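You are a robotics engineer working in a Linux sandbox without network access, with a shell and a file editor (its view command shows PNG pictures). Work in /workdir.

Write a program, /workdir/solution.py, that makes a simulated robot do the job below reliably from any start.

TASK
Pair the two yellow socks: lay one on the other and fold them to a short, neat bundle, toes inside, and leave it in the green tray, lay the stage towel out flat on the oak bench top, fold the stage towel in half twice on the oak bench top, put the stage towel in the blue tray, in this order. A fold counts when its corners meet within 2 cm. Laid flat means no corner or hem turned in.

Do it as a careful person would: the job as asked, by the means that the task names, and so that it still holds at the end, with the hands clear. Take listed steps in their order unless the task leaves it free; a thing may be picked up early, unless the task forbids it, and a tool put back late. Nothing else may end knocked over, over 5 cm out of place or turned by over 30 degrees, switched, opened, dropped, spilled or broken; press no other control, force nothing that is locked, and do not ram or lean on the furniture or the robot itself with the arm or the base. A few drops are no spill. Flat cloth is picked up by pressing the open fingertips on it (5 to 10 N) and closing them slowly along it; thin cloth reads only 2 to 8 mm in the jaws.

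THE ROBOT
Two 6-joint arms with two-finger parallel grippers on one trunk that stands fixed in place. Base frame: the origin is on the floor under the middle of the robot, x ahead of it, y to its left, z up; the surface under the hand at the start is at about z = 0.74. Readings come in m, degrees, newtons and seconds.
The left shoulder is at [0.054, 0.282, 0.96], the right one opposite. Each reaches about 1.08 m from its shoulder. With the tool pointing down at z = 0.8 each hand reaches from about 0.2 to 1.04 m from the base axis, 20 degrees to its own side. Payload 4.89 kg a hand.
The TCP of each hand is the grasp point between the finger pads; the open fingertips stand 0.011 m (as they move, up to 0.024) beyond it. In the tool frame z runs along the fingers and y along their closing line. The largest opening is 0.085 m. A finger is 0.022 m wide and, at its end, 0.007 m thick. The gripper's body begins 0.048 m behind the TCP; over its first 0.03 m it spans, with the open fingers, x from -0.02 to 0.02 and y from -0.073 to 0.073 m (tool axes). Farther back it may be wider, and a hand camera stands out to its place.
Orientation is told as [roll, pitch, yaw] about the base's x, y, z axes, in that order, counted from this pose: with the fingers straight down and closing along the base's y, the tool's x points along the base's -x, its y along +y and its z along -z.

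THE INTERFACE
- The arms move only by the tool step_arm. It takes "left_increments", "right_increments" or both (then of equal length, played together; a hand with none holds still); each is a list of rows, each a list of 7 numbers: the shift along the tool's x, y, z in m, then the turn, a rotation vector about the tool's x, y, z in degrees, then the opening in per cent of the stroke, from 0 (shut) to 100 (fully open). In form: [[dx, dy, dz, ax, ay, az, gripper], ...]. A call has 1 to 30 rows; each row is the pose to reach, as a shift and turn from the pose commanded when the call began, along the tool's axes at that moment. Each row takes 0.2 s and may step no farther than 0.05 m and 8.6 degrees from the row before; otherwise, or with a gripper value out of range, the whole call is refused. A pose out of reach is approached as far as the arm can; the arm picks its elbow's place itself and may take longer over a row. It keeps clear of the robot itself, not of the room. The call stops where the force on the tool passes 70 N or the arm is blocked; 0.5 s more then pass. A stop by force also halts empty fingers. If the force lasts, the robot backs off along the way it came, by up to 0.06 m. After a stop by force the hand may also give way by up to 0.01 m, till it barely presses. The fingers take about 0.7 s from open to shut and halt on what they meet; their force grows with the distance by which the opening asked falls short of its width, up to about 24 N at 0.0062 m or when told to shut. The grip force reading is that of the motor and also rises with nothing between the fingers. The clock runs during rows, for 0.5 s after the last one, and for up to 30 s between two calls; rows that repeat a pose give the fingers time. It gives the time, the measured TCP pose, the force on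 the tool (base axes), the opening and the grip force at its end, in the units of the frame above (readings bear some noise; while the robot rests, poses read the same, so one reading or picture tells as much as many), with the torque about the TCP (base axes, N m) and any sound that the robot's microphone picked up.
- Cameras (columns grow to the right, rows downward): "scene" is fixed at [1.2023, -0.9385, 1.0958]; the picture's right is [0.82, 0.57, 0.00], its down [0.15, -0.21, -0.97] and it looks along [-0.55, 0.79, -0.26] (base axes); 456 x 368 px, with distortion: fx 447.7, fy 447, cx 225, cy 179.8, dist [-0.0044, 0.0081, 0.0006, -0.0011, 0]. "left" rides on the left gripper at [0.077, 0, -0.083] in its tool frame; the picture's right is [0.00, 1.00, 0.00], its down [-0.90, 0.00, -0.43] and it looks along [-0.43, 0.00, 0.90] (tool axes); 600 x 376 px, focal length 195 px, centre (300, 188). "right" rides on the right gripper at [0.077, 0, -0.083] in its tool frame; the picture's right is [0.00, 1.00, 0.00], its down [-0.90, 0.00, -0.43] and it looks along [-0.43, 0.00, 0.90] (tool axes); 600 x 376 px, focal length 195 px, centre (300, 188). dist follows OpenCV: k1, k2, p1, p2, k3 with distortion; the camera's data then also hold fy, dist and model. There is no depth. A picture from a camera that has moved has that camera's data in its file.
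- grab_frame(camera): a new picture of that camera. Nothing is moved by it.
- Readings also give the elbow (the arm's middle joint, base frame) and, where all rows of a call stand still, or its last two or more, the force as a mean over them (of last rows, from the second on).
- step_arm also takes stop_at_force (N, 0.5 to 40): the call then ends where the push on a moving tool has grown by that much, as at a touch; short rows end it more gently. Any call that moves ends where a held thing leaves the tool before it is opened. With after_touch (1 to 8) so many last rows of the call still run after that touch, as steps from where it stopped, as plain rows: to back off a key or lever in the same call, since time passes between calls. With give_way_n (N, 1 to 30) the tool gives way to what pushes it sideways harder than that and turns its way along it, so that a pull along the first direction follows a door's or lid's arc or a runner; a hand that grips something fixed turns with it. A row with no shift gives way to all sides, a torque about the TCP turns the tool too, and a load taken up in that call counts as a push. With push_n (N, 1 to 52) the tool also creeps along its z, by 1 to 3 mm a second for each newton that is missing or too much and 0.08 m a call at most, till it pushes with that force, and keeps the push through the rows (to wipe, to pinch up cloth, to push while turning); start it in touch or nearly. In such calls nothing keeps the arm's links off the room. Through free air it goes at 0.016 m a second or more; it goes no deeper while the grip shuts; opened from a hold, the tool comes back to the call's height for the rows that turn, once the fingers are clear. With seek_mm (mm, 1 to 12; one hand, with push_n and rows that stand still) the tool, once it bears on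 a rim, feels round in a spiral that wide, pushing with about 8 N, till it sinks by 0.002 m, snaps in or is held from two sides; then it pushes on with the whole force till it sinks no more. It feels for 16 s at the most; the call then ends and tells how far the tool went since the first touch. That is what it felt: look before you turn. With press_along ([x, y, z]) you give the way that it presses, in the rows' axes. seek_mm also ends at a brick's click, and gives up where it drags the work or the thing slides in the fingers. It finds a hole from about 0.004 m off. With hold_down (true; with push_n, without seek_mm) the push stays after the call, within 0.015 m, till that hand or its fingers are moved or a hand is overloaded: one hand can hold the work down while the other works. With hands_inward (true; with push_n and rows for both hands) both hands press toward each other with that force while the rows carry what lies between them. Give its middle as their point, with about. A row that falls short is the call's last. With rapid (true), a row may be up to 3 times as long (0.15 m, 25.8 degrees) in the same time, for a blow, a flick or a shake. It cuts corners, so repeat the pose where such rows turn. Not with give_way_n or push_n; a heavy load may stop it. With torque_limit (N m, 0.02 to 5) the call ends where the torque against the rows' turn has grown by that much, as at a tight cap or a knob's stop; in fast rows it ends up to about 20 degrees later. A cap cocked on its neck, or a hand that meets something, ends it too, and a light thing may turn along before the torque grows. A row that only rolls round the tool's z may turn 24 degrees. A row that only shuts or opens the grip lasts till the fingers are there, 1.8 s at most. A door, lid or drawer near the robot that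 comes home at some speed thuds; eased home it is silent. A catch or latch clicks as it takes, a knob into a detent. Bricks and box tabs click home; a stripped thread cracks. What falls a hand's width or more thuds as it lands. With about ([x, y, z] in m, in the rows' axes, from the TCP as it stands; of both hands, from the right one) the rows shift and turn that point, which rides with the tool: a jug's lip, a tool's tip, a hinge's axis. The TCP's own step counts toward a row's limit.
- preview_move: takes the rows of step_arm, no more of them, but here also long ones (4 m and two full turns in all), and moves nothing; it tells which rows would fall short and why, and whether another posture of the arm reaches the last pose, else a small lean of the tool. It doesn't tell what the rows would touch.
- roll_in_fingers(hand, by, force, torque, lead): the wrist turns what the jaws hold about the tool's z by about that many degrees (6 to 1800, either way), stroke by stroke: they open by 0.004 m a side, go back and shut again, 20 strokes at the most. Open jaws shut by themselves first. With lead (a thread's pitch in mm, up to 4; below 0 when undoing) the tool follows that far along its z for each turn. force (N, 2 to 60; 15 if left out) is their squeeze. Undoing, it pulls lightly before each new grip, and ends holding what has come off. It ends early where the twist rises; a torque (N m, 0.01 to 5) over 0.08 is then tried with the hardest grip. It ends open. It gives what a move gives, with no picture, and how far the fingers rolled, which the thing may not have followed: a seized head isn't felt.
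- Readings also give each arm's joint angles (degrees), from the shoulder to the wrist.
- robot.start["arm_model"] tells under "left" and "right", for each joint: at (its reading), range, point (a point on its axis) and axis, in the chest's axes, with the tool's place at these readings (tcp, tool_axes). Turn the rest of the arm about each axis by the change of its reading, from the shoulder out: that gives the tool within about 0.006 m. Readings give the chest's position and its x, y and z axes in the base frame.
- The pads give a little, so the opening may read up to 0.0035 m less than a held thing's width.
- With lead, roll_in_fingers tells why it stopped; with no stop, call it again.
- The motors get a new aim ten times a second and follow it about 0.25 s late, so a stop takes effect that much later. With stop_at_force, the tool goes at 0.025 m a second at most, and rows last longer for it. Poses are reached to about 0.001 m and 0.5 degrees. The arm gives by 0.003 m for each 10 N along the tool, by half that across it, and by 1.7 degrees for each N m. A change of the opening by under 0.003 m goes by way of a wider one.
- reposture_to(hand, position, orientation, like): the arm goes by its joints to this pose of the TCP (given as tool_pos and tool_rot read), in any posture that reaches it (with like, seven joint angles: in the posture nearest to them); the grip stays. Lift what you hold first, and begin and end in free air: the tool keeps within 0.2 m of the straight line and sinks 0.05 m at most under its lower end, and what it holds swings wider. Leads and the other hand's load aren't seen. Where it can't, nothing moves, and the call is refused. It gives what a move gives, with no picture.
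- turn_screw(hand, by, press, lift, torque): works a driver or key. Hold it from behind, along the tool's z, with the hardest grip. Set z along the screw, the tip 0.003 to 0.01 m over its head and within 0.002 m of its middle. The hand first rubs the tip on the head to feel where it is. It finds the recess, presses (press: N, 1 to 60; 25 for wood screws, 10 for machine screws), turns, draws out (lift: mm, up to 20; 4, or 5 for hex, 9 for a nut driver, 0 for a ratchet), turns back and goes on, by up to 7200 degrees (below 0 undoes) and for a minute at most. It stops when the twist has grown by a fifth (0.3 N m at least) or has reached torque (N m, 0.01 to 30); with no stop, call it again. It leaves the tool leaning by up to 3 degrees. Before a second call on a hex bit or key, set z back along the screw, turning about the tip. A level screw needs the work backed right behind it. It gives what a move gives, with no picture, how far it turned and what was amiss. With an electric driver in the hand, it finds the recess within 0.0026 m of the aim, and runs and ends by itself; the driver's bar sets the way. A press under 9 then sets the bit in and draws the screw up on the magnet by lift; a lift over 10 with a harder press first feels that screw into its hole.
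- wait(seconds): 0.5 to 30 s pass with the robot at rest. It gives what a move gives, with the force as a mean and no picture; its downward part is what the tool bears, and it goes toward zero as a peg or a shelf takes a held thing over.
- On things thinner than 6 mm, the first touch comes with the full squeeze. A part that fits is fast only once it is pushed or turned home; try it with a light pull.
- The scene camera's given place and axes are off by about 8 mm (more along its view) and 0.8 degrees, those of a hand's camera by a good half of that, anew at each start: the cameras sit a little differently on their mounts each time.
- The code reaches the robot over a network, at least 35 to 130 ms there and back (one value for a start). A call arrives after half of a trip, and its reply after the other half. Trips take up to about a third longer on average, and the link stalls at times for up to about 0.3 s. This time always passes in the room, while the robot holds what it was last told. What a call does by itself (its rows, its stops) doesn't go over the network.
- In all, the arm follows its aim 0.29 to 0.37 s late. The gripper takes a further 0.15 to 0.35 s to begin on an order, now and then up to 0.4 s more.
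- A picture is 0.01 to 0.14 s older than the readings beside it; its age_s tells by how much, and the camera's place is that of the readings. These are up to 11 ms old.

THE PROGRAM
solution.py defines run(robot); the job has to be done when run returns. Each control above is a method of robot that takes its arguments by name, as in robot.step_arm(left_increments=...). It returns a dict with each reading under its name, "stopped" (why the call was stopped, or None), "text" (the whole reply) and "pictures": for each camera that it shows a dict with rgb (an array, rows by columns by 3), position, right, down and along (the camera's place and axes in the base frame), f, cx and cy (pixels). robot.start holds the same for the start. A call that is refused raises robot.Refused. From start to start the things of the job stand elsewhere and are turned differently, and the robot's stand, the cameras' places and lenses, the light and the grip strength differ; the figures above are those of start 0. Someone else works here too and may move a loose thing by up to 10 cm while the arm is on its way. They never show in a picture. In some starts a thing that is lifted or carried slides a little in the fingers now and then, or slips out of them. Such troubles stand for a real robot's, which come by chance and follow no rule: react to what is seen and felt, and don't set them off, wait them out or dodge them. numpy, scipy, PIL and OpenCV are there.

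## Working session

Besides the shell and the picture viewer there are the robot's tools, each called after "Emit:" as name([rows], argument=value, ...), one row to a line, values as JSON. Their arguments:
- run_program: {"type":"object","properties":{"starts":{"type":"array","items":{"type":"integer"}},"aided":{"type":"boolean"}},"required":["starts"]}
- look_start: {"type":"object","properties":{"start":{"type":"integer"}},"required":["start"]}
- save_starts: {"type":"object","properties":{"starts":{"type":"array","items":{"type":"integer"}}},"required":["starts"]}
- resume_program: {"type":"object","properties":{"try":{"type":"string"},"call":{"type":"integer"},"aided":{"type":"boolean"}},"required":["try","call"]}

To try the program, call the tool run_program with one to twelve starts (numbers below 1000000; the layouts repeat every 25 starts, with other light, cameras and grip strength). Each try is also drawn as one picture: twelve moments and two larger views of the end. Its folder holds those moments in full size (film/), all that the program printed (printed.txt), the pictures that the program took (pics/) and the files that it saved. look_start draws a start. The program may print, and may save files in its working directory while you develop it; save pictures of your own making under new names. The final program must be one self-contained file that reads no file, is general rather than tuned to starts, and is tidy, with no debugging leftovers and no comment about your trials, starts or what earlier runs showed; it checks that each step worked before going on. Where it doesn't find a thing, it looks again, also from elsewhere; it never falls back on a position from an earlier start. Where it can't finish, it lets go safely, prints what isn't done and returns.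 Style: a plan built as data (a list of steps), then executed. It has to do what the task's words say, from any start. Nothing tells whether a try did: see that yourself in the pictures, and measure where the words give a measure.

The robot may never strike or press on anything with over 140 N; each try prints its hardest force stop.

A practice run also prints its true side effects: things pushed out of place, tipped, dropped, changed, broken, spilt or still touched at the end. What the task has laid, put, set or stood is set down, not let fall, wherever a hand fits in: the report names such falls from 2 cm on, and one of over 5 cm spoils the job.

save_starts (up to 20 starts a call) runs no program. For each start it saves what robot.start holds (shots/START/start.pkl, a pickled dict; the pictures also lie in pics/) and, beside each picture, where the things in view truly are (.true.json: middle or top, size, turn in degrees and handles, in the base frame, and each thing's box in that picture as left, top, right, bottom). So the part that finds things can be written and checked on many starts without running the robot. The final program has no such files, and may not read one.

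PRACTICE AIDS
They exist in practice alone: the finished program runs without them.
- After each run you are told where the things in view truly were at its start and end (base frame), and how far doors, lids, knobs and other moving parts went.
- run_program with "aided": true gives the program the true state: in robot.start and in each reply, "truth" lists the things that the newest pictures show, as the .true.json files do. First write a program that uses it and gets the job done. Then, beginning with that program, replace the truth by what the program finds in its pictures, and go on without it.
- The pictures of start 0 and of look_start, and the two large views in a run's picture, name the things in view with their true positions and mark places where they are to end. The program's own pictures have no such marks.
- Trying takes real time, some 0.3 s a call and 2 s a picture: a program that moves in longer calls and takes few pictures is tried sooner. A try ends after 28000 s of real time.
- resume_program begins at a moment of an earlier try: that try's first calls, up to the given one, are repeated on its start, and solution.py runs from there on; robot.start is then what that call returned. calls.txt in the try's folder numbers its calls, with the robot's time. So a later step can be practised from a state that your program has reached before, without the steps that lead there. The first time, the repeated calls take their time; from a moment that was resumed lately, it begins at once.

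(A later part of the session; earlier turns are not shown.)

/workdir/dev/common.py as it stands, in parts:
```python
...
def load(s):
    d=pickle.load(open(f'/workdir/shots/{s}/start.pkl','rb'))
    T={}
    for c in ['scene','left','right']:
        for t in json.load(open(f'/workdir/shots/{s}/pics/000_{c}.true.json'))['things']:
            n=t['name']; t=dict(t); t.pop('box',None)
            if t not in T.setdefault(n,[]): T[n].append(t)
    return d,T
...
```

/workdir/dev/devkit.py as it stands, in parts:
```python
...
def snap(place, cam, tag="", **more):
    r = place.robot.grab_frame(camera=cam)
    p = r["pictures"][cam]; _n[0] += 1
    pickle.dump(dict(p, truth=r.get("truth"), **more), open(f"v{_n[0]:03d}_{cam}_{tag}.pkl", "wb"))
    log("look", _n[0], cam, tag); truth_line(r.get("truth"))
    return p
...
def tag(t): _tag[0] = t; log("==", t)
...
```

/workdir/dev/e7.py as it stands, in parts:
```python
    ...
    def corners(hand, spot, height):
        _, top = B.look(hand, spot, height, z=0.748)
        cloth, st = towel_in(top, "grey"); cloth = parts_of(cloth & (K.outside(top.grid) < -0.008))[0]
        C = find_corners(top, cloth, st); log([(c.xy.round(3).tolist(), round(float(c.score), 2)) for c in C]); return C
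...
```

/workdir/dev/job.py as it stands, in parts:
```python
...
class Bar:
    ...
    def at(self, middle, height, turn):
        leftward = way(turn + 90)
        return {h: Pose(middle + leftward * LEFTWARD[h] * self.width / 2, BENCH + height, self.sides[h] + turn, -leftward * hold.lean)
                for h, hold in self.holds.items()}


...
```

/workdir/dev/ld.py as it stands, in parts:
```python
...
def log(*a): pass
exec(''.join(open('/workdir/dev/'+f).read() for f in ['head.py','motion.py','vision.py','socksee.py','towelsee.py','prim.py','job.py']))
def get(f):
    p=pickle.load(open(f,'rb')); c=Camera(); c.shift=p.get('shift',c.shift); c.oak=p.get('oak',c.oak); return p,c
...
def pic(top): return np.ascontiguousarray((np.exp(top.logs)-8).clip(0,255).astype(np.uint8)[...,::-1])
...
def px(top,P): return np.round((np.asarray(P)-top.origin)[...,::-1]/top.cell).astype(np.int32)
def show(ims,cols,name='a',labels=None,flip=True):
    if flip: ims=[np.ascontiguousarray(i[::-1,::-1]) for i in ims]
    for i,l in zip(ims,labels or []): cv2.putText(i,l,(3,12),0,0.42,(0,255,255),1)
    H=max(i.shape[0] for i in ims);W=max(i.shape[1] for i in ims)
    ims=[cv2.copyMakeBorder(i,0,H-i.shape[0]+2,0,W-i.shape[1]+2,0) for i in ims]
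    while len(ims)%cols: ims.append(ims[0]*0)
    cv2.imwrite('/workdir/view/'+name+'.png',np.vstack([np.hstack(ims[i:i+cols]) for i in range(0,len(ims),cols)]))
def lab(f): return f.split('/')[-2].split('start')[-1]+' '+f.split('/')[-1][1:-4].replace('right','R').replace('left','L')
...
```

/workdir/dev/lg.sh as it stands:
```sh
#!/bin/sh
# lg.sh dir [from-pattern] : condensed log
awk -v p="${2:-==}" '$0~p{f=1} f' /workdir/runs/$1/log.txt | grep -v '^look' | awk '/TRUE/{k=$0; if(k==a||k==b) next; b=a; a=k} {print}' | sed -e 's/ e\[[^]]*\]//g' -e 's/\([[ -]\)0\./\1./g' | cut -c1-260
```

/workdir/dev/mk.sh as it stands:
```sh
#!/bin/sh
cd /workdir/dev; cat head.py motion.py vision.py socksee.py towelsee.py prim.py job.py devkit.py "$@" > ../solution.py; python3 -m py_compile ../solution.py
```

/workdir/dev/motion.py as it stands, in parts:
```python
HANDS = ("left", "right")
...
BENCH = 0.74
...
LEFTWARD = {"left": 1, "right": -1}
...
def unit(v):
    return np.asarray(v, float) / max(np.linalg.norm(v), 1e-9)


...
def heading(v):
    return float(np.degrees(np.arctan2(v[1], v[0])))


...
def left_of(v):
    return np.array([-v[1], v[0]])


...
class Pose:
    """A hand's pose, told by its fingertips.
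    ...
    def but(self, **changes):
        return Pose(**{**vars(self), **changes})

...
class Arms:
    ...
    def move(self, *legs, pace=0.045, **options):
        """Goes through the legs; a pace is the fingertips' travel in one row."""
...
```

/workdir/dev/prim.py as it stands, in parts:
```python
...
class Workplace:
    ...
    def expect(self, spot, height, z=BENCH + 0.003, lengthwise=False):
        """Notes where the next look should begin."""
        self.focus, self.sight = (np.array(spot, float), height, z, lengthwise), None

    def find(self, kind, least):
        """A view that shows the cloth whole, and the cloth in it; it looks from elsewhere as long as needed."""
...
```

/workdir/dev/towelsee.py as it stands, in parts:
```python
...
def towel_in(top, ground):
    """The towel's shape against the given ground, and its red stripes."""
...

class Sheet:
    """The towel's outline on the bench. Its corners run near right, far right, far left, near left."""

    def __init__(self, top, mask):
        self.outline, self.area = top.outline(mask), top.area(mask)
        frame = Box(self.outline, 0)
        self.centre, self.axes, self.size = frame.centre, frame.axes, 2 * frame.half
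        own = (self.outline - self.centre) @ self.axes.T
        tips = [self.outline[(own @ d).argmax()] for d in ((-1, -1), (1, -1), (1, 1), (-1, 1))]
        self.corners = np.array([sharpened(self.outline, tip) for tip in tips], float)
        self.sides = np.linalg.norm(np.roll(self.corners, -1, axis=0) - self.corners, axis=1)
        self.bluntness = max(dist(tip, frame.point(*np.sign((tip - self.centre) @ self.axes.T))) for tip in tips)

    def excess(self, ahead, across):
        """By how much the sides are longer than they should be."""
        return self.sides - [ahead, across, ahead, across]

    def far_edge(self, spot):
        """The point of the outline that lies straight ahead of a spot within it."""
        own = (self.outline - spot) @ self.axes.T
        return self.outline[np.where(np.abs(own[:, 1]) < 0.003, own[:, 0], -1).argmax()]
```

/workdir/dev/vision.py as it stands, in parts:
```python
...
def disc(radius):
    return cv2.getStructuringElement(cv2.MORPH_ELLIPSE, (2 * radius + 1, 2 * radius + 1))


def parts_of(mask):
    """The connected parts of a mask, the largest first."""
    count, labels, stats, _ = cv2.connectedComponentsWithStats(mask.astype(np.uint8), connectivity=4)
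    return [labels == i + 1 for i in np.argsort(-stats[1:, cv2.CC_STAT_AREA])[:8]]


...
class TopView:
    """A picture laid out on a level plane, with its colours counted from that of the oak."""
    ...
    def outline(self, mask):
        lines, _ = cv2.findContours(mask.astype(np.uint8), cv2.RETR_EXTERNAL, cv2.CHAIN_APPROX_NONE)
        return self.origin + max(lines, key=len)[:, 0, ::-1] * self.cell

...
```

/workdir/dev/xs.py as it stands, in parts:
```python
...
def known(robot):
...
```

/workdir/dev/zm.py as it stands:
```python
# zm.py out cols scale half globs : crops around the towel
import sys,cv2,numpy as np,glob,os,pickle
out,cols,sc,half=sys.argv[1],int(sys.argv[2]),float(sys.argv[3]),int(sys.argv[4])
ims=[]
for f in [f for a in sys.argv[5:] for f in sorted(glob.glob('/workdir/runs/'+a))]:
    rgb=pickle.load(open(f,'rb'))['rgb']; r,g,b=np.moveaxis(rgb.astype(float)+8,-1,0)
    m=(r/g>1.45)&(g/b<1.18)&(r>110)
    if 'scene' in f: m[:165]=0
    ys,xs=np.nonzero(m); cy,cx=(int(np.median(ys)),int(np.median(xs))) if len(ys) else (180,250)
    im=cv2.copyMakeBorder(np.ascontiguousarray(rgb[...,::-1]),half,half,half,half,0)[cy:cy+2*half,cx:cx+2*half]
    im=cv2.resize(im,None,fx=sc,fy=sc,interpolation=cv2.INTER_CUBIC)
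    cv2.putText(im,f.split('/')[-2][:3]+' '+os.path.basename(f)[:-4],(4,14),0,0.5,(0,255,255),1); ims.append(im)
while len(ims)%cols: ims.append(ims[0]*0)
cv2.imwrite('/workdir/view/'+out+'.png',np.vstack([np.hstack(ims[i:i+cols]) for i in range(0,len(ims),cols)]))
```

```bash
cd /workdir/dev; ls ../runs/024_start110/*quarter*; ./lg.sh 024_start110 '== quarter' | head -32 | cut -c1-200; cat > t7.py <<'E'
exec(open('/workdir/dev/ld.py').read())
ims=[];L=[]
for s in sys.argv[2:]:
    fs=sorted(glob.glob(f'/workdir/runs/{sys.argv[1]}_start{s}/v*quarter*'))
    f0=sorted(glob.glob(f'/workdir/runs/{sys.argv[1]}_start{s}/v*halve*'))[-1]
    ctr=pickle.load(open(fs[-1],'rb'))['focus'][0]
    for f in [f0]+fs[-5:-3]+fs[-1:]:
        p,c=get(f); t=TopView(p,c,[(ctr[0]-.15,ctr[0]+.15),(ctr[1]-.16,ctr[1]+.15)],.748,.001); im=pic(t)
        im=np.clip(255*(im/np.percentile(im,99.5))**1.5,0,255).astype(np.uint8)
        for x in np.arange(.5,1.2,.05):
            for y in np.arange(-.8,.7,.05): cv2.drawMarker(im,tuple(map(int,px(t,(x,y)))),(255,60,0),0,3)
        ims.append(im); L.append(lab(f))
show(ims,4,'a',L)
E
python3 t7.py 024 110 104 101 105
```

```text
../runs/024_start110/v027_left_quarter_towel.pkl
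../runs/024_start110/v028_right_quarter_towel.pkl
../runs/024_start110/v029_left_quarter_towel.pkl
../runs/024_start110/v030_right_quarter_towel.pkl
../runs/024_start110/v031_left_quarter_towel.pkl
../runs/024_start110/v032_right_quarter_towel.pkl
../runs/024_start110/v033_left_quarter_towel.pkl
../runs/024_start110/v034_right_quarter_towel.pkl
../runs/024_start110/v035_right_quarter_towel.pkl
== quarter_towel
sheet [[.601, -.226], [.814, -.248], [.857, .049], [.643, .083]] sides [.214, .301, .217, .312] size [.223, .311] blunt .016 area .066
[168.6 +5] n16   l: [.632, -.218, .85] s172 l[23.0, 8.0] F[-.7, -.5, -.1] gap 49.6 r: [.793, -.239, .85] s172 l[2.0, 12.0] F[-.5, .4, .7] gap 45.1
corner left [.607, -.213] off [.006, .013]
corner right [.813, -.248] off [-.001, .001]
[170.2 +5] n4   l: [.638, -.207, .746] s172 l[23.0, 6.0] F[-.3, .0, .5] gap 49.6 r: [.792, -.237, .746] s172 l[2.0, 12.0] F[1.4, .4, .4] gap 45.1
[173.1 +15] n11 {'push_n': 7.0}  l: [.641, -.19, .746] s172 l[23.0, 6.0] F[1.2, -2.3, 7.6] gap 9.0 r: [.794, -.221, .746] s172 l[2.0, 12.0] F[.2, -2.5, 6.0] gap 5.7
[174.3 +8] n2   l: [.641, -.19, .758] s172 l[23.0, 6.0] F[.6, .2, .4] gap 8.6 r: [.794, -.221, .758] s172 l[2.0, 12.0] F[-.3, -.3, -.5] gap 4.8
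[175.7 +7] n4   l: [.648, -.154, .805] s172 l[23.0, 6.0] F[-.4, .6, -.3] gap 8.6 r: [.799, -.186, .805] s172 l[1.0, 12.0] F[.4, .1, .0] gap 4.8
peel left 0 111
peel right 0 111
[178.7 +20] n11   l: [.649, -.148, .832] s172 l[22.0, -3.0] F[.3, -.3, -.9] gap 8.2 r: [.8, -.168, .832] s172 l[.0, .0] F[1.7, -.2, -.7] gap 4.8
corner left [.631, .053] off [-.014, .008]
corner right [.841, .024] off [-.006, .006]
[181.9 +23] n12   l: [.662, .031, .767] s172 l[22.0, -3.0] F[-.8, -.2, .1] gap 8.2 r: [.813, .009, .767] s172 l[.0, .0] F[-.2, .8, 2.1] gap 4.8
[183.7 +10] n3   l: [.662, .031, .767] s172 l[22.0, -3.0] F[-.0, -.0, .2] gap 15.7 r: [.813, .009, .767] s172 l[.0, .0] F[.0, -.1, .4] gap 11.9
[186.4 +10] n10   l: [.664, .047, .837] s172 l[22.0, -3.0] F[1.0, -1.0, -.4] gap 48.8 r: [.815, .027, .837] s172 l[.0, .0] F[-1.3, .0, -.2] gap 48.5
corner left [.636, .09] off [.005, .037]
corner right [.834, .041] off [-.008, .017]
RESULT 2 {'left': [.018, .037, -.0], 'right': [.019, .016, .01]}
[187.9 +4] n4   l: [.664, .167, .9] s172 l[22.0, -3.0] F[.3, .2, -.8] gap 48.8 r: [.815, -.093, .9] s172 l[.0, .0] F[-.5, .1, .2] gap 48.5
[190.1 +2] n7   l: [.55, .344, 1.05] s180 l[.0, .0] F[.0, .7, -.2] gap .2 r: [.754, -.036, .97] s180 l[.0, .0] F[-.1, .6, -1.0] gap .0
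find towel [.73, -.036] .33 area .035 cut .0
sheet [[.599, -.07], [.815, -.116], [.844, .039], [.638, .093]] sides [.221, .158, .213, .167] size [.223, .167] blunt .014 area .035
VERDICT fold the towel in half again good
== stow_towel
[193.3 +6] n12   l: [.55, .344, 1.05] s180 l[.0, .0] F[-.1, -.7, -.2] gap .2 r: [.709, -.478, 1.06] s180 l[.0, .0] F[.1, .1, -.1] gap .0
box again blue [[.001, .0], [.0, .0]]
[196.7 +5] n12   l: [.55, .344, 1.05] s180 l[.0, .0] F[.0, .9, -.6] gap .2 r: [.815, -.041, .86] s256 l[-14.0, 6.0] F[1.0, .2, -.1] gap 55.4
confirm .018 .009
[198.2 +5] n4   r: [.815, -.041, .745] s256 l[-17.0, 4.0] F[-.4, -.3, -.3] gap 55.4
[201.0 +16] n11 {'push_n': 7.0}  r: [.796, -.036, .745] s256 l[-17.0, 4.0] F[-1.7, 2.5, 9.8] gap 8.4
```

View /workdir/view/a.png

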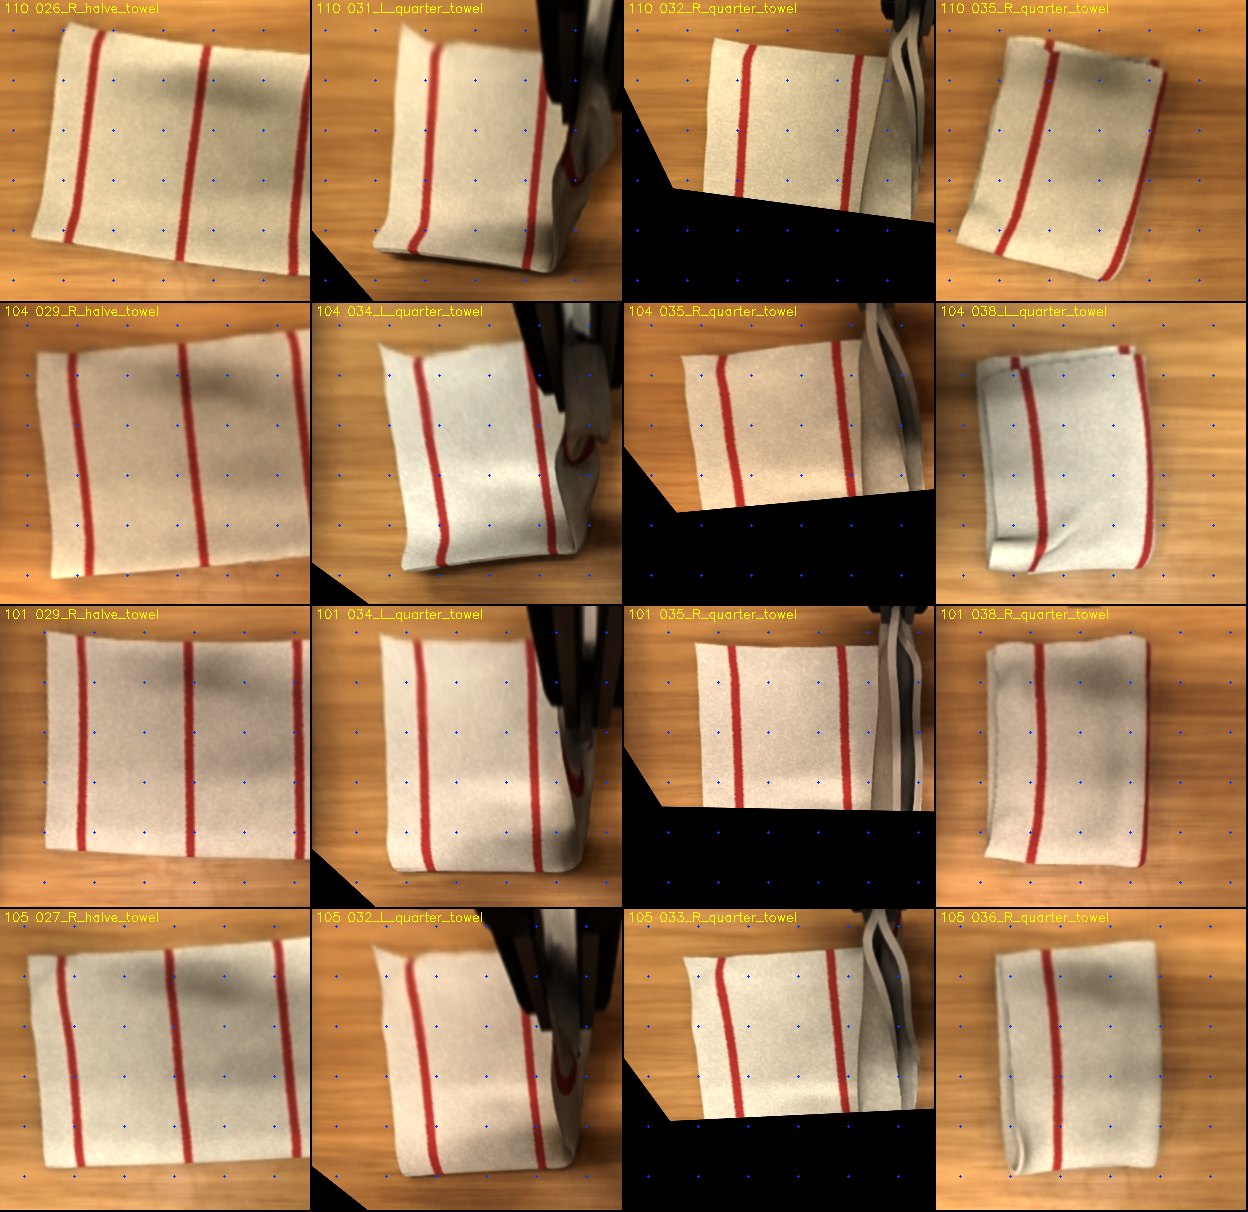

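```bash
cd /workdir/dev; cat > x6.py <<'E'

def main(robot):
    place = known(robot); tag("stow_towel"); arms = place.arms
    place.expect((0.72, place.middle + 0.06), 0.33, BENCH + 0.012)
    top, cloth = place.find("towel", 0.012); sheet = Sheet(top, cloth); snap(place, "scene", "s_0")
    a, b = sheet.corners[0], sheet.corners[1]; along = unit(b - a); inward = left_of(along)
    spots = [a + along * d + inward * 0.006 for d in np.arange(0.015, 0.21, 0.024)]
    for i, spot in enumerate(spots):
        p = Pose(spot, BENCH + 0.045, 180 + heading(along))
        arms.move({"right": p}, {"right": p.but(z=BENCH + 0.007), "pace": 0.015}, {"rows": 2})
        if i == 4: snap(place, "scene", "s_1")
        arms.move({"right": p, "pace": 0.03})
    place.expect((0.72, place.middle + 0.06), 0.33, BENCH + 0.012); place.find("towel", 0.012); snap(place, "scene", "s_2")
E
./mk.sh xs.py x6.py
```

```text
(no output)
```

Emit:
resume_program(try="024_start111", call=113, aided=true)

```text
start 111: the program ran to its end; ended at 249 s after 25 calls; force stops 0; side effects: none; picture: runs/029_start111/film.png
truly, at the start (base frame, m): green tray inside top [0.928, -0.416, 0.744], turned -95.0 degrees; yellow sock middle [0.89, -0.068, 0.742]; yellow sock middle [0.681, -0.061, 0.743]; stage towel middle [0.809, 0.352, 0.768]; oak bench top top [0.949, -0.2, 0.74], turned -90.0 degrees; blue tray inside top [0.691, -0.509, 0.744], turned -91.0 degrees; grey basket middle [0.833, 0.34, 0.775], turned -89.0 degrees; blue tray middle [0.691, -0.509, 0.757], turned -91.0 degrees; green tray middle [0.928, -0.416, 0.757], turned -95.0 degrees
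truly, at the end (base frame, m): green tray inside top [0.928, -0.416, 0.744], turned -95.0 degrees; yellow sock middle [0.939, -0.421, 0.759]; yellow sock middle [0.939, -0.42, 0.759]; stage towel middle [0.719, -0.016, 0.751]; oak bench top top [0.949, -0.2, 0.74], turned -90.0 degrees; blue tray inside top [0.691, -0.509, 0.744], turned -91.0 degrees; grey basket middle [0.833, 0.34, 0.775], turned -89.0 degrees
```

```bash
cd /workdir/dev; R=$(ls ../runs | tail -1); ./lg.sh $R | sed -e 's/l: .* r: /r: /' | cut -c1-200 | grep -v '785\]'; python3 zm.py a 3 4 50 "$R/*_s_*"
```

```text
== stow_towel
[217.7 +3] n2   r: [.744, -.01, .97] s180 l[.0, .0] F[.7, .7, .3] gap .0
   TRUE  [.719, -.012, .753] [[.616, -.092, .763], [.831, -.072, .762], [.809, .087, .752], [.601, .036, .747]] top .779 sides [.216, .161, .214, .129]
find towel [.72, -.01] .33 area .035 cut .0
[220.8 +6] n11   r: [.629, -.088, .747] s186 l[.0, .0] F[-.6, -.6, 5.7] gap .0
[223.8 +4] n6   r: [.653, -.085, .747] s186 l[.0, .0] F[-1.1, -1.0, 7.7] gap .0
[226.9 +4] n6   r: [.677, -.083, .747] s186 l[.0, .0] F[-1.1, -1.0, 7.9] gap .0
[230.0 +5] n6   r: [.701, -.081, .747] s186 l[.0, .0] F[-1.4, -.3, 7.3] gap .0
[233.1 +4] n6   r: [.725, -.078, .747] s186 l[.0, .0] F[-1.6, -.7, 7.6] gap .0
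   TRUE  [.718, -.015, .751] [[.618, -.099, .752], [.83, -.08, .761], [.809, .079, .755], [.601, .037, .747]] top .78 sides [.213, .16, .212, .137]
[236.2 +3] n6   r: [.749, -.076, .747] s186 l[.0, .0] F[-.9, -.6, 6.1] gap .0
[239.3 +4] n6   r: [.773, -.074, .747] s186 l[.0, .0] F[-.8, -.4, 6.3] gap .0
[242.3 +4] n6   r: [.797, -.071, .747] s186 l[.0, .0] F[-.6, .0, 6.9] gap .0
[245.4 +5] n6   r: [.821, -.069, .747] s186 l[.0, .0] F[-.3, .8, 5.4] gap .0
[248.7 +3] n7   r: [.744, -.01, .97] s180 l[.0, .0] F[.6, -1.2, -.7] gap .0
   TRUE  [.719, -.016, .751] [[.617, -.099, .753], [.831, -.088, .748], [.811, .075, .757], [.601, .037, .747]] top .78 sides [.214, .164, .213, .137]
find towel [.72, -.01] .33 area .035 cut .0
```

View /workdir/view/a.png

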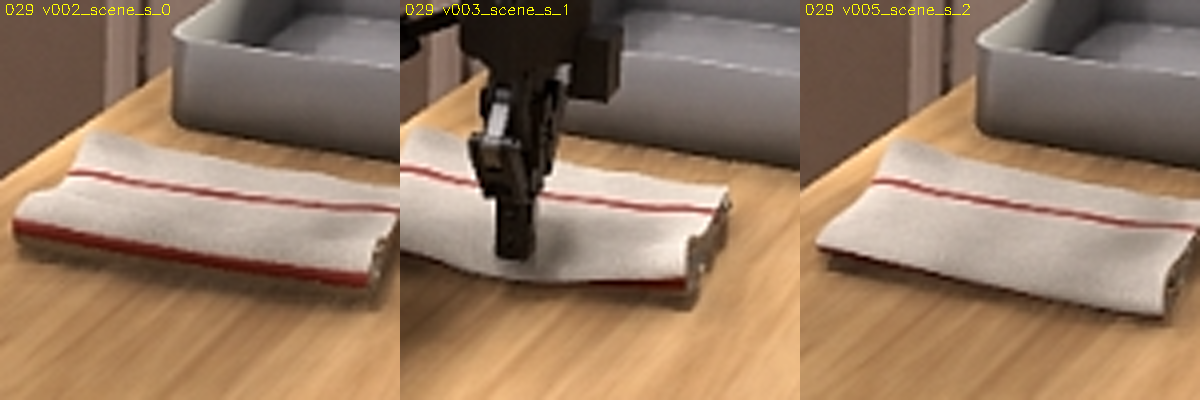

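```bash
cd /workdir/dev; cp job.py old/job_024.py; cp prim.py old/prim_024.py; python3 - <<'E'
t=open('towelsee.py').read()
t=t.replace('''class Sheet:''','''def levelled(outline, corner, out, inward):
    """The corner brought in line with the flat middle of its edge, for a corner that stands up appears too far out."""
    along, beyond = (outline - corner) @ inward, (outline - corner) @ out
    run = (along > 0.04) & (along < 0.15) & (np.abs(beyond) < 0.035)
    if run.sum() < 25:
        return corner
    return corner + out * np.clip(np.polyfit(along[run], beyond[run], 1)[1], -0.02, 0.01)


class Sheet:''')
open('towelsee.py','w').write(t)
E
cat > t8.py <<'E'
exec(open('/workdir/dev/ld.py').read())
import ast,re
ims=[];L=[]
for r in sorted(glob.glob('/workdir/runs/024_start*')):
    lines=open(r+'/log.txt').read().split('\n'); out=[]
    for i,l in enumerate(lines):
        if not l.startswith('RESULT'): continue
        layers=int(l.split()[1]); res=ast.literal_eval(l[9:])
        cs=[k for k in range(i) if lines[k].startswith('corner ')][-4:-2]
        C={lines[k].split()[1]:np.array(ast.literal_eval(re.search(r'\[.*?\]',lines[k]).group())) for k in cs}
        N={lines[k].split()[1]:int(lines[k-1].split()[1]) for k in cs}
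        across=unit(C['left']-C['right']); o=-left_of(across); d={}
        for h in HANDS:
            p,c=get(glob.glob(r+f'/v{N[h]:03d}_*')[0]); m=C[h]-across*LEFTWARD[h]*.05
            top=TopView(p,c,((m[0]-.13,min(m[0]+.13,1.085)),(m[1]-.13,m[1]+.13)),BENCH+.004*layers)
            top.seen&=(top.grid-C[h])@o<.04
            ol=top.outline(parts_of(towel_in(top,'oak')[0])[0])
            ol=ol[top.at(cv2.erode(top.seen.astype(np.uint8),disc(2)),ol)>.99]
            d[h]=(levelled(ol,C[h],o,-across*LEFTWARD[h])-C[h])@o
        sh=[l for l in lines[i:] if l.startswith('sheet')][0]; sides=ast.literal_eval(re.search(r'sides (\[.*?\])',sh).group(1))
        out.append(' '.join(f"{h[0]}: tab {res[h][0]*1000:.0f}->{(res[h][0]-d[h])*1000:.0f} over {res[h][1]*1000:3.0f} len {sides[{1:{'left':2,'right':0},2:{'left':3,'right':1}}[layers][h]]*1000:.0f}" for h in HANDS))
    print(r[-3:],' | '.join(out))
E
python3 t8.py
```

```text
100 l: tab 20->22 over  -6 len 215 r: tab 13->17 over   4 len 223 | l: tab 30->38 over  10 len 151 r: tab 16->18 over  11 len 155
101 l: tab 10->10 over   0 len 216 r: tab 18->21 over   0 len 218 | l: tab 22->23 over  21 len 154 r: tab 13->13 over  20 len 155
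102 l: tab 36->35 over  -4 len 214 r: tab 13->16 over  -8 len 227 | l: tab 27->28 over  10 len 144 r: tab 24->21 over   0 len 157
103 l: tab 27->27 over  -2 len 215 r: tab 18->22 over  -4 len 223 | l: tab 26->33 over  22 len 162 r: tab 17->15 over  13 len 158
104 l: tab 31->31 over   4 len 225 r: tab 10->12 over   4 len 232 | l: tab 23->35 over  33 len 167 r: tab 12->9 over  22 len 163
105 l: tab 35->36 over  -3 len 213 r: tab 23->25 over  -4 len 217 | l: tab 34->36 over  -5 len 145 r: tab 21->20 over   2 len 157
106 
107 l: tab 26->26 over   2 len 211 r: tab 13->15 over   2 len 222 | l: tab 34->47 over  24 len 153 r: tab 21->18 over  12 len 154
108 l: tab 11->12 over  18 len 237 r: tab 35->35 over  10 len 211 | l: tab 23->26 over   2 len 164 r: tab 26->21 over  -2 len 145
109 l: tab 30->29 over  -4 len 213 r: tab 12->14 over  -0 len 221 | l: tab 30->32 over  16 len 155 r: tab 12->11 over  22 len 160
110 l: tab 19->19 over  12 len 217 r: tab 33->33 over   1 len 214 | l: tab 18->32 over  37 len 167 r: tab 19->18 over  16 len 158
111 l: tab 31->31 over  -4 len 212 r: tab 21->22 over   3 len 217 | l: tab 35->36 over  -9 len 146 r: tab 15->12 over  19 len 164
```

```bash
cd /workdir/dev; ls; wc -l head.py motion.py vision.py socksee.py towelsee.py prim.py job.py devkit.py; cat mk.sh; cat head.py motion.py
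```

```text
a.py
b.py
c1.py
cal.py
common.py
crop.py
cv.py
devkit.py
e1.py
e10.py
e11.py
e2.py
e3.py
e4.py
e5.py
e6.py
e7.py
e8.py
e9.py
ex.py
fl.sh
head.py
job.py
last.sh
lay.py
ld.py
lg.sh
lib0.py
mk.sh
mont.py
motion.py
o.py
old
pk.py
prim.py
queue.txt
socksee.py
stub.py
sv.py
t1.py
t2.py
t3.py
t4.py
t5.py
t6.py
t7.py
t8.py
towelsee.py
tv.py
vision.py
x1.py
x2.py
x3.py
x4.py
x5.py
x6.py
xp.py
xs.py
zm.py
   11 head.py
  212 motion.py
  181 vision.py
   72 socksee.py
   99 towelsee.py
  231 prim.py
  605 job.py
   48 devkit.py
 1459 total
#!/bin/sh
cd /workdir/dev; cat head.py motion.py vision.py socksee.py towelsee.py prim.py job.py devkit.py "$@" > ../solution.py; python3 -m py_compile ../solution.py
"""Pairs two socks into a bundle, lays a towel out flat, folds it twice, and puts both in their trays."""

from collections import namedtuple
from copy import copy
from itertools import product

import cv2
import numpy as np
from scipy.ndimage import map_coordinates
from scipy.optimize import least_squares
from scipy.spatial.transform import Rotation

HANDS = ("left", "right")
ARM_BASE = {"left": np.array([0.06, 0.42]), "right": np.array([0.06, -0.42])}
FULL_GAP = 0.085
BENCH = 0.74
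BENCH_X = (0.5, 1.3)
LEFTWARD = {"left": 1, "right": -1}


class Setback(Exception):
    """A move or a grasp did not go as planned."""


# ---------------------------------------------------------------- geometry

def unit(v):
    return np.asarray(v, float) / max(np.linalg.norm(v), 1e-9)


def way(degrees):
    return np.array([np.cos(np.radians(degrees)), np.sin(np.radians(degrees))])


def heading(v):
    return float(np.degrees(np.arctan2(v[1], v[0])))


def wrap(degrees, period=360.0):
    return (degrees + period / 2) % period - period / 2


def left_of(v):
    return np.array([-v[1], v[0]])


def dist(a, b):
    return float(np.linalg.norm(np.asarray(a) - np.asarray(b)))


class Pose:
    """A hand's pose, told by its fingertips.

    xy is the middle between the tips and z their lowest point. side is the heading of the camera's side of the
    hand, lean a level vector that points where the tips lean (its length in degrees), and gap the opening.
    """

    def __init__(self, xy, z, side=180.0, lean=(0.0, 0.0), gap=0.0):
        self.xy, self.z, self.side = np.array(xy, float), float(z), float(side)
        self.lean, self.gap = np.array(lean, float), float(gap)

    def but(self, **changes):
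        return Pose(**{**vars(self), **changes})

    def toward(self, other, t):
        return Pose(**{k: v + (vars(other)[k] - v) * t for k, v in vars(self).items()})

    def axes(self):
        upright = np.column_stack([[*way(self.side), 0], [*way(self.side - 90), 0], [0, 0, -1]])
        return Rotation.from_rotvec([self.lean[1], -self.lean[0], 0], degrees=True).as_matrix() @ upright

    def tcp(self):
        axes = self.axes()
        length = np.sqrt(0.0572 ** 2 - (self.gap / 2 - 0.005) ** 2) * 0.93 - 0.0292
        corner = 0.011 * abs(axes[2, 0]) + (self.gap / 2 + 0.006) * abs(axes[2, 1])
        return np.array([*self.xy, self.z + corner]) - axes[:, 2] * length

    @staticmethod
    def of(hand, tcp, axes, gap):
        lean = unit(axes[:2, 2]) * np.degrees(np.arccos(np.clip(-axes[2, 2], -1, 1)))
        upright = Rotation.from_rotvec([-lean[1], lean[0], 0], degrees=True).as_matrix() @ axes
        pose = Pose((0, 0), 0, wrist_side(hand, tcp[:2], heading(upright[:, 0])), lean, gap)
        shift = tcp - pose.tcp()
        return pose.but(xy=shift[:2], z=shift[2])


def arm_heading(hand, xy):
    """Heading of the upright plane in which the arm lies when its wrist is over xy."""
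    span = np.asarray(xy) - ARM_BASE[hand]
    return heading(span) + (1 if hand == "left" else -1) * np.degrees(np.arcsin(0.134 / np.linalg.norm(span)))


def wrist_side(hand, xy, side):
    """The same heading, counted within the wrist's range of turn."""
    plane = arm_heading(hand, xy)
    return plane + (side - plane) % 360


def overreach(hand, pose):
    """How far the wrist lies beyond the comfortable length of upper arm and forearm."""
    along = pose.axes()[:, 2]
    wrist = pose.tcp() - 0.242 * along
    plane = way(arm_heading(hand, wrist[:2]))
    link = unit(np.cross(along, [*left_of(plane), 0]))
    joint = wrist - 0.1 * link
    return np.hypot((joint[:2] - ARM_BASE[hand]) @ plane, joint[2] - 0.96) - 0.806


def in_reach(hand, pose, direction=None, most=48.0):
    """The pose, leaning just as much more as the arm needs to get there, up to most degrees in all."""
    if overreach(hand, pose) <= 0:
        return pose
    direction = unit(pose.xy - ARM_BASE[hand]) if direction is None else direction
    already = pose.lean @ direction
    low, high = 0.0, max(0.0, np.sqrt(max(0.0, most ** 2 - pose.lean @ pose.lean + already ** 2)) - already)
    for _ in range(12):
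        middle = (low + high) / 2
        if overreach(hand, pose.but(lean=pose.lean + direction * middle)) > 0:
            low = middle
        else:
            high = middle
    return pose.but(lean=pose.lean + direction * high)


# ---------------------------------------------------------------- arms

class Arms:
    """Moves the hands through poses in the base frame and keeps the latest readings."""

    def __init__(self, robot):
        self.robot, self.reading = robot, robot.start
        self.pose, self.doubt = {}, {}
        for hand in HANDS:
            self.pose[hand] = self.measured(hand, min(FULL_GAP, self.gap(hand)))
            self.doubt[hand] = 0

    def gap(self, hand):
        return self.reading[hand + "_finger_gap"]

    def holds(self, hand):
        return self.pose[hand].gap == 0 and self.gap(hand) > 0.0011

    def force(self, hand):
        return np.array(self.reading.get(hand + "_mean force", self.reading[hand + "_wrist_force"]))

    def measured(self, hand, gap):
        turn = Rotation.from_euler("xyz", self.reading[hand + "_tool_rot"], degrees=True).as_matrix()
        return Pose.of(hand, np.array(self.reading[hand + "_tool_pos"]), turn @ np.diag([-1.0, 1, -1]), gap)

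    def rows(self, legs, pace):
        """Cuts legs ({hand: pose}, with an optional pace or count of rows) into rows that step_arm accepts."""
        now = {hand: self.pose[hand] for hand in HANDS if any(hand in leg for leg in legs)}
        rows = []
        for leg in legs:
            goal = {hand: leg.get(hand, now[hand]) for hand in now}
            count = max([leg.get("rows", 1)] + [
                int(np.ceil(dist([*now[h].xy, now[h].z], [*goal[h].xy, goal[h].z]) / leg.get("pace", pace) - 1e-6))
                for h in now])
            for _ in range(6):
                cut = [{h: in_reach(h, now[h].toward(goal[h], i / count)) for h in now} for i in range(count + 1)]
                excess = max(max(dist(a[h].tcp(), b[h].tcp()) / 0.048,
                                 np.degrees(Rotation.from_matrix(a[h].axes().T @ b[h].axes()).magnitude()) / 8.3)
                             for a, b in zip(cut, cut[1:]) for h in now)
                if excess <= 1:
                    break
                count = int(np.ceil(count * min(excess, 8 if count < 10 else 1.5)))
            else:
                raise Setback("no smooth way to the pose")
            rows += cut[1:]
            now = goal
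        return rows

    def increments(self, rows):
        arguments = {}
        for hand in rows[0]:
            origin, axes = self.pose[hand].tcp(), self.pose[hand].axes()
            arguments[hand + "_increments"] = [
                [*map(float, axes.T @ (row[hand].tcp() - origin)),
                 *map(float, Rotation.from_matrix(axes.T @ row[hand].axes()).as_rotvec(degrees=True)),
                 float(np.clip(row[hand].gap / FULL_GAP * 100, 0, 100))] for row in rows]
        return arguments

    def move(self, *legs, pace=0.045, **options):
        """Goes through the legs; a pace is the fingertips' travel in one row."""
        rows = self.rows(legs, pace)
        while rows:
            count = min(30, self.under_half_turn(rows))
            part, rows = rows[:count], rows[count:]
            self.reading = self.robot.step_arm(**self.increments(part), **options)
            stopped = self.reading["stopped"] or ("out of reach" in self.reading["text"] and "out of reach")
            note(self, part, options)  # dev
            for hand, pose in part[-1].items():
                self.track(hand, pose, stopped, "push_n" in options)
            if stopped and "stop_at_force" in options:
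                return
            if stopped:
                raise Setback(stopped)

    def reaches(self, *legs):
        """Whether the arms get through these poses, clear of each other."""
        rows = [{hand: in_reach(hand, pose) for hand, pose in leg.items()} for leg in legs]
        return "short" not in self.robot.preview_move(**self.increments(rows))["text"]

    def under_half_turn(self, rows):
        for i, row in enumerate(rows):
            if any(abs(pose.side - self.pose[hand].side) > 165 for hand, pose in row.items()):
                return max(i, 1)
        return len(rows)

    def track(self, hand, asked, stopped, pushed):
        """Keeps the commanded pose, from which step_arm counts, also where the robot has changed it."""
        seen = self.measured(hand, asked.gap)
        seen.side = asked.side + wrap(seen.side - asked.side)
        if stopped:
            seen.side = wrist_side(hand, seen.xy, seen.side)
            self.pose[hand], self.doubt[hand] = seen, 3
        elif pushed:
            self.pose[hand], self.doubt[hand] = asked.but(z=seen.z - 0.0003 * self.force(hand)[2]), 2
        elif self.doubt[hand] and np.linalg.norm(self.force(hand)) < 2.5:
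            self.pose[hand] = asked.toward(seen, 0.6)
            self.doubt[hand] -= 1
        else:
            self.pose[hand] = asked
```

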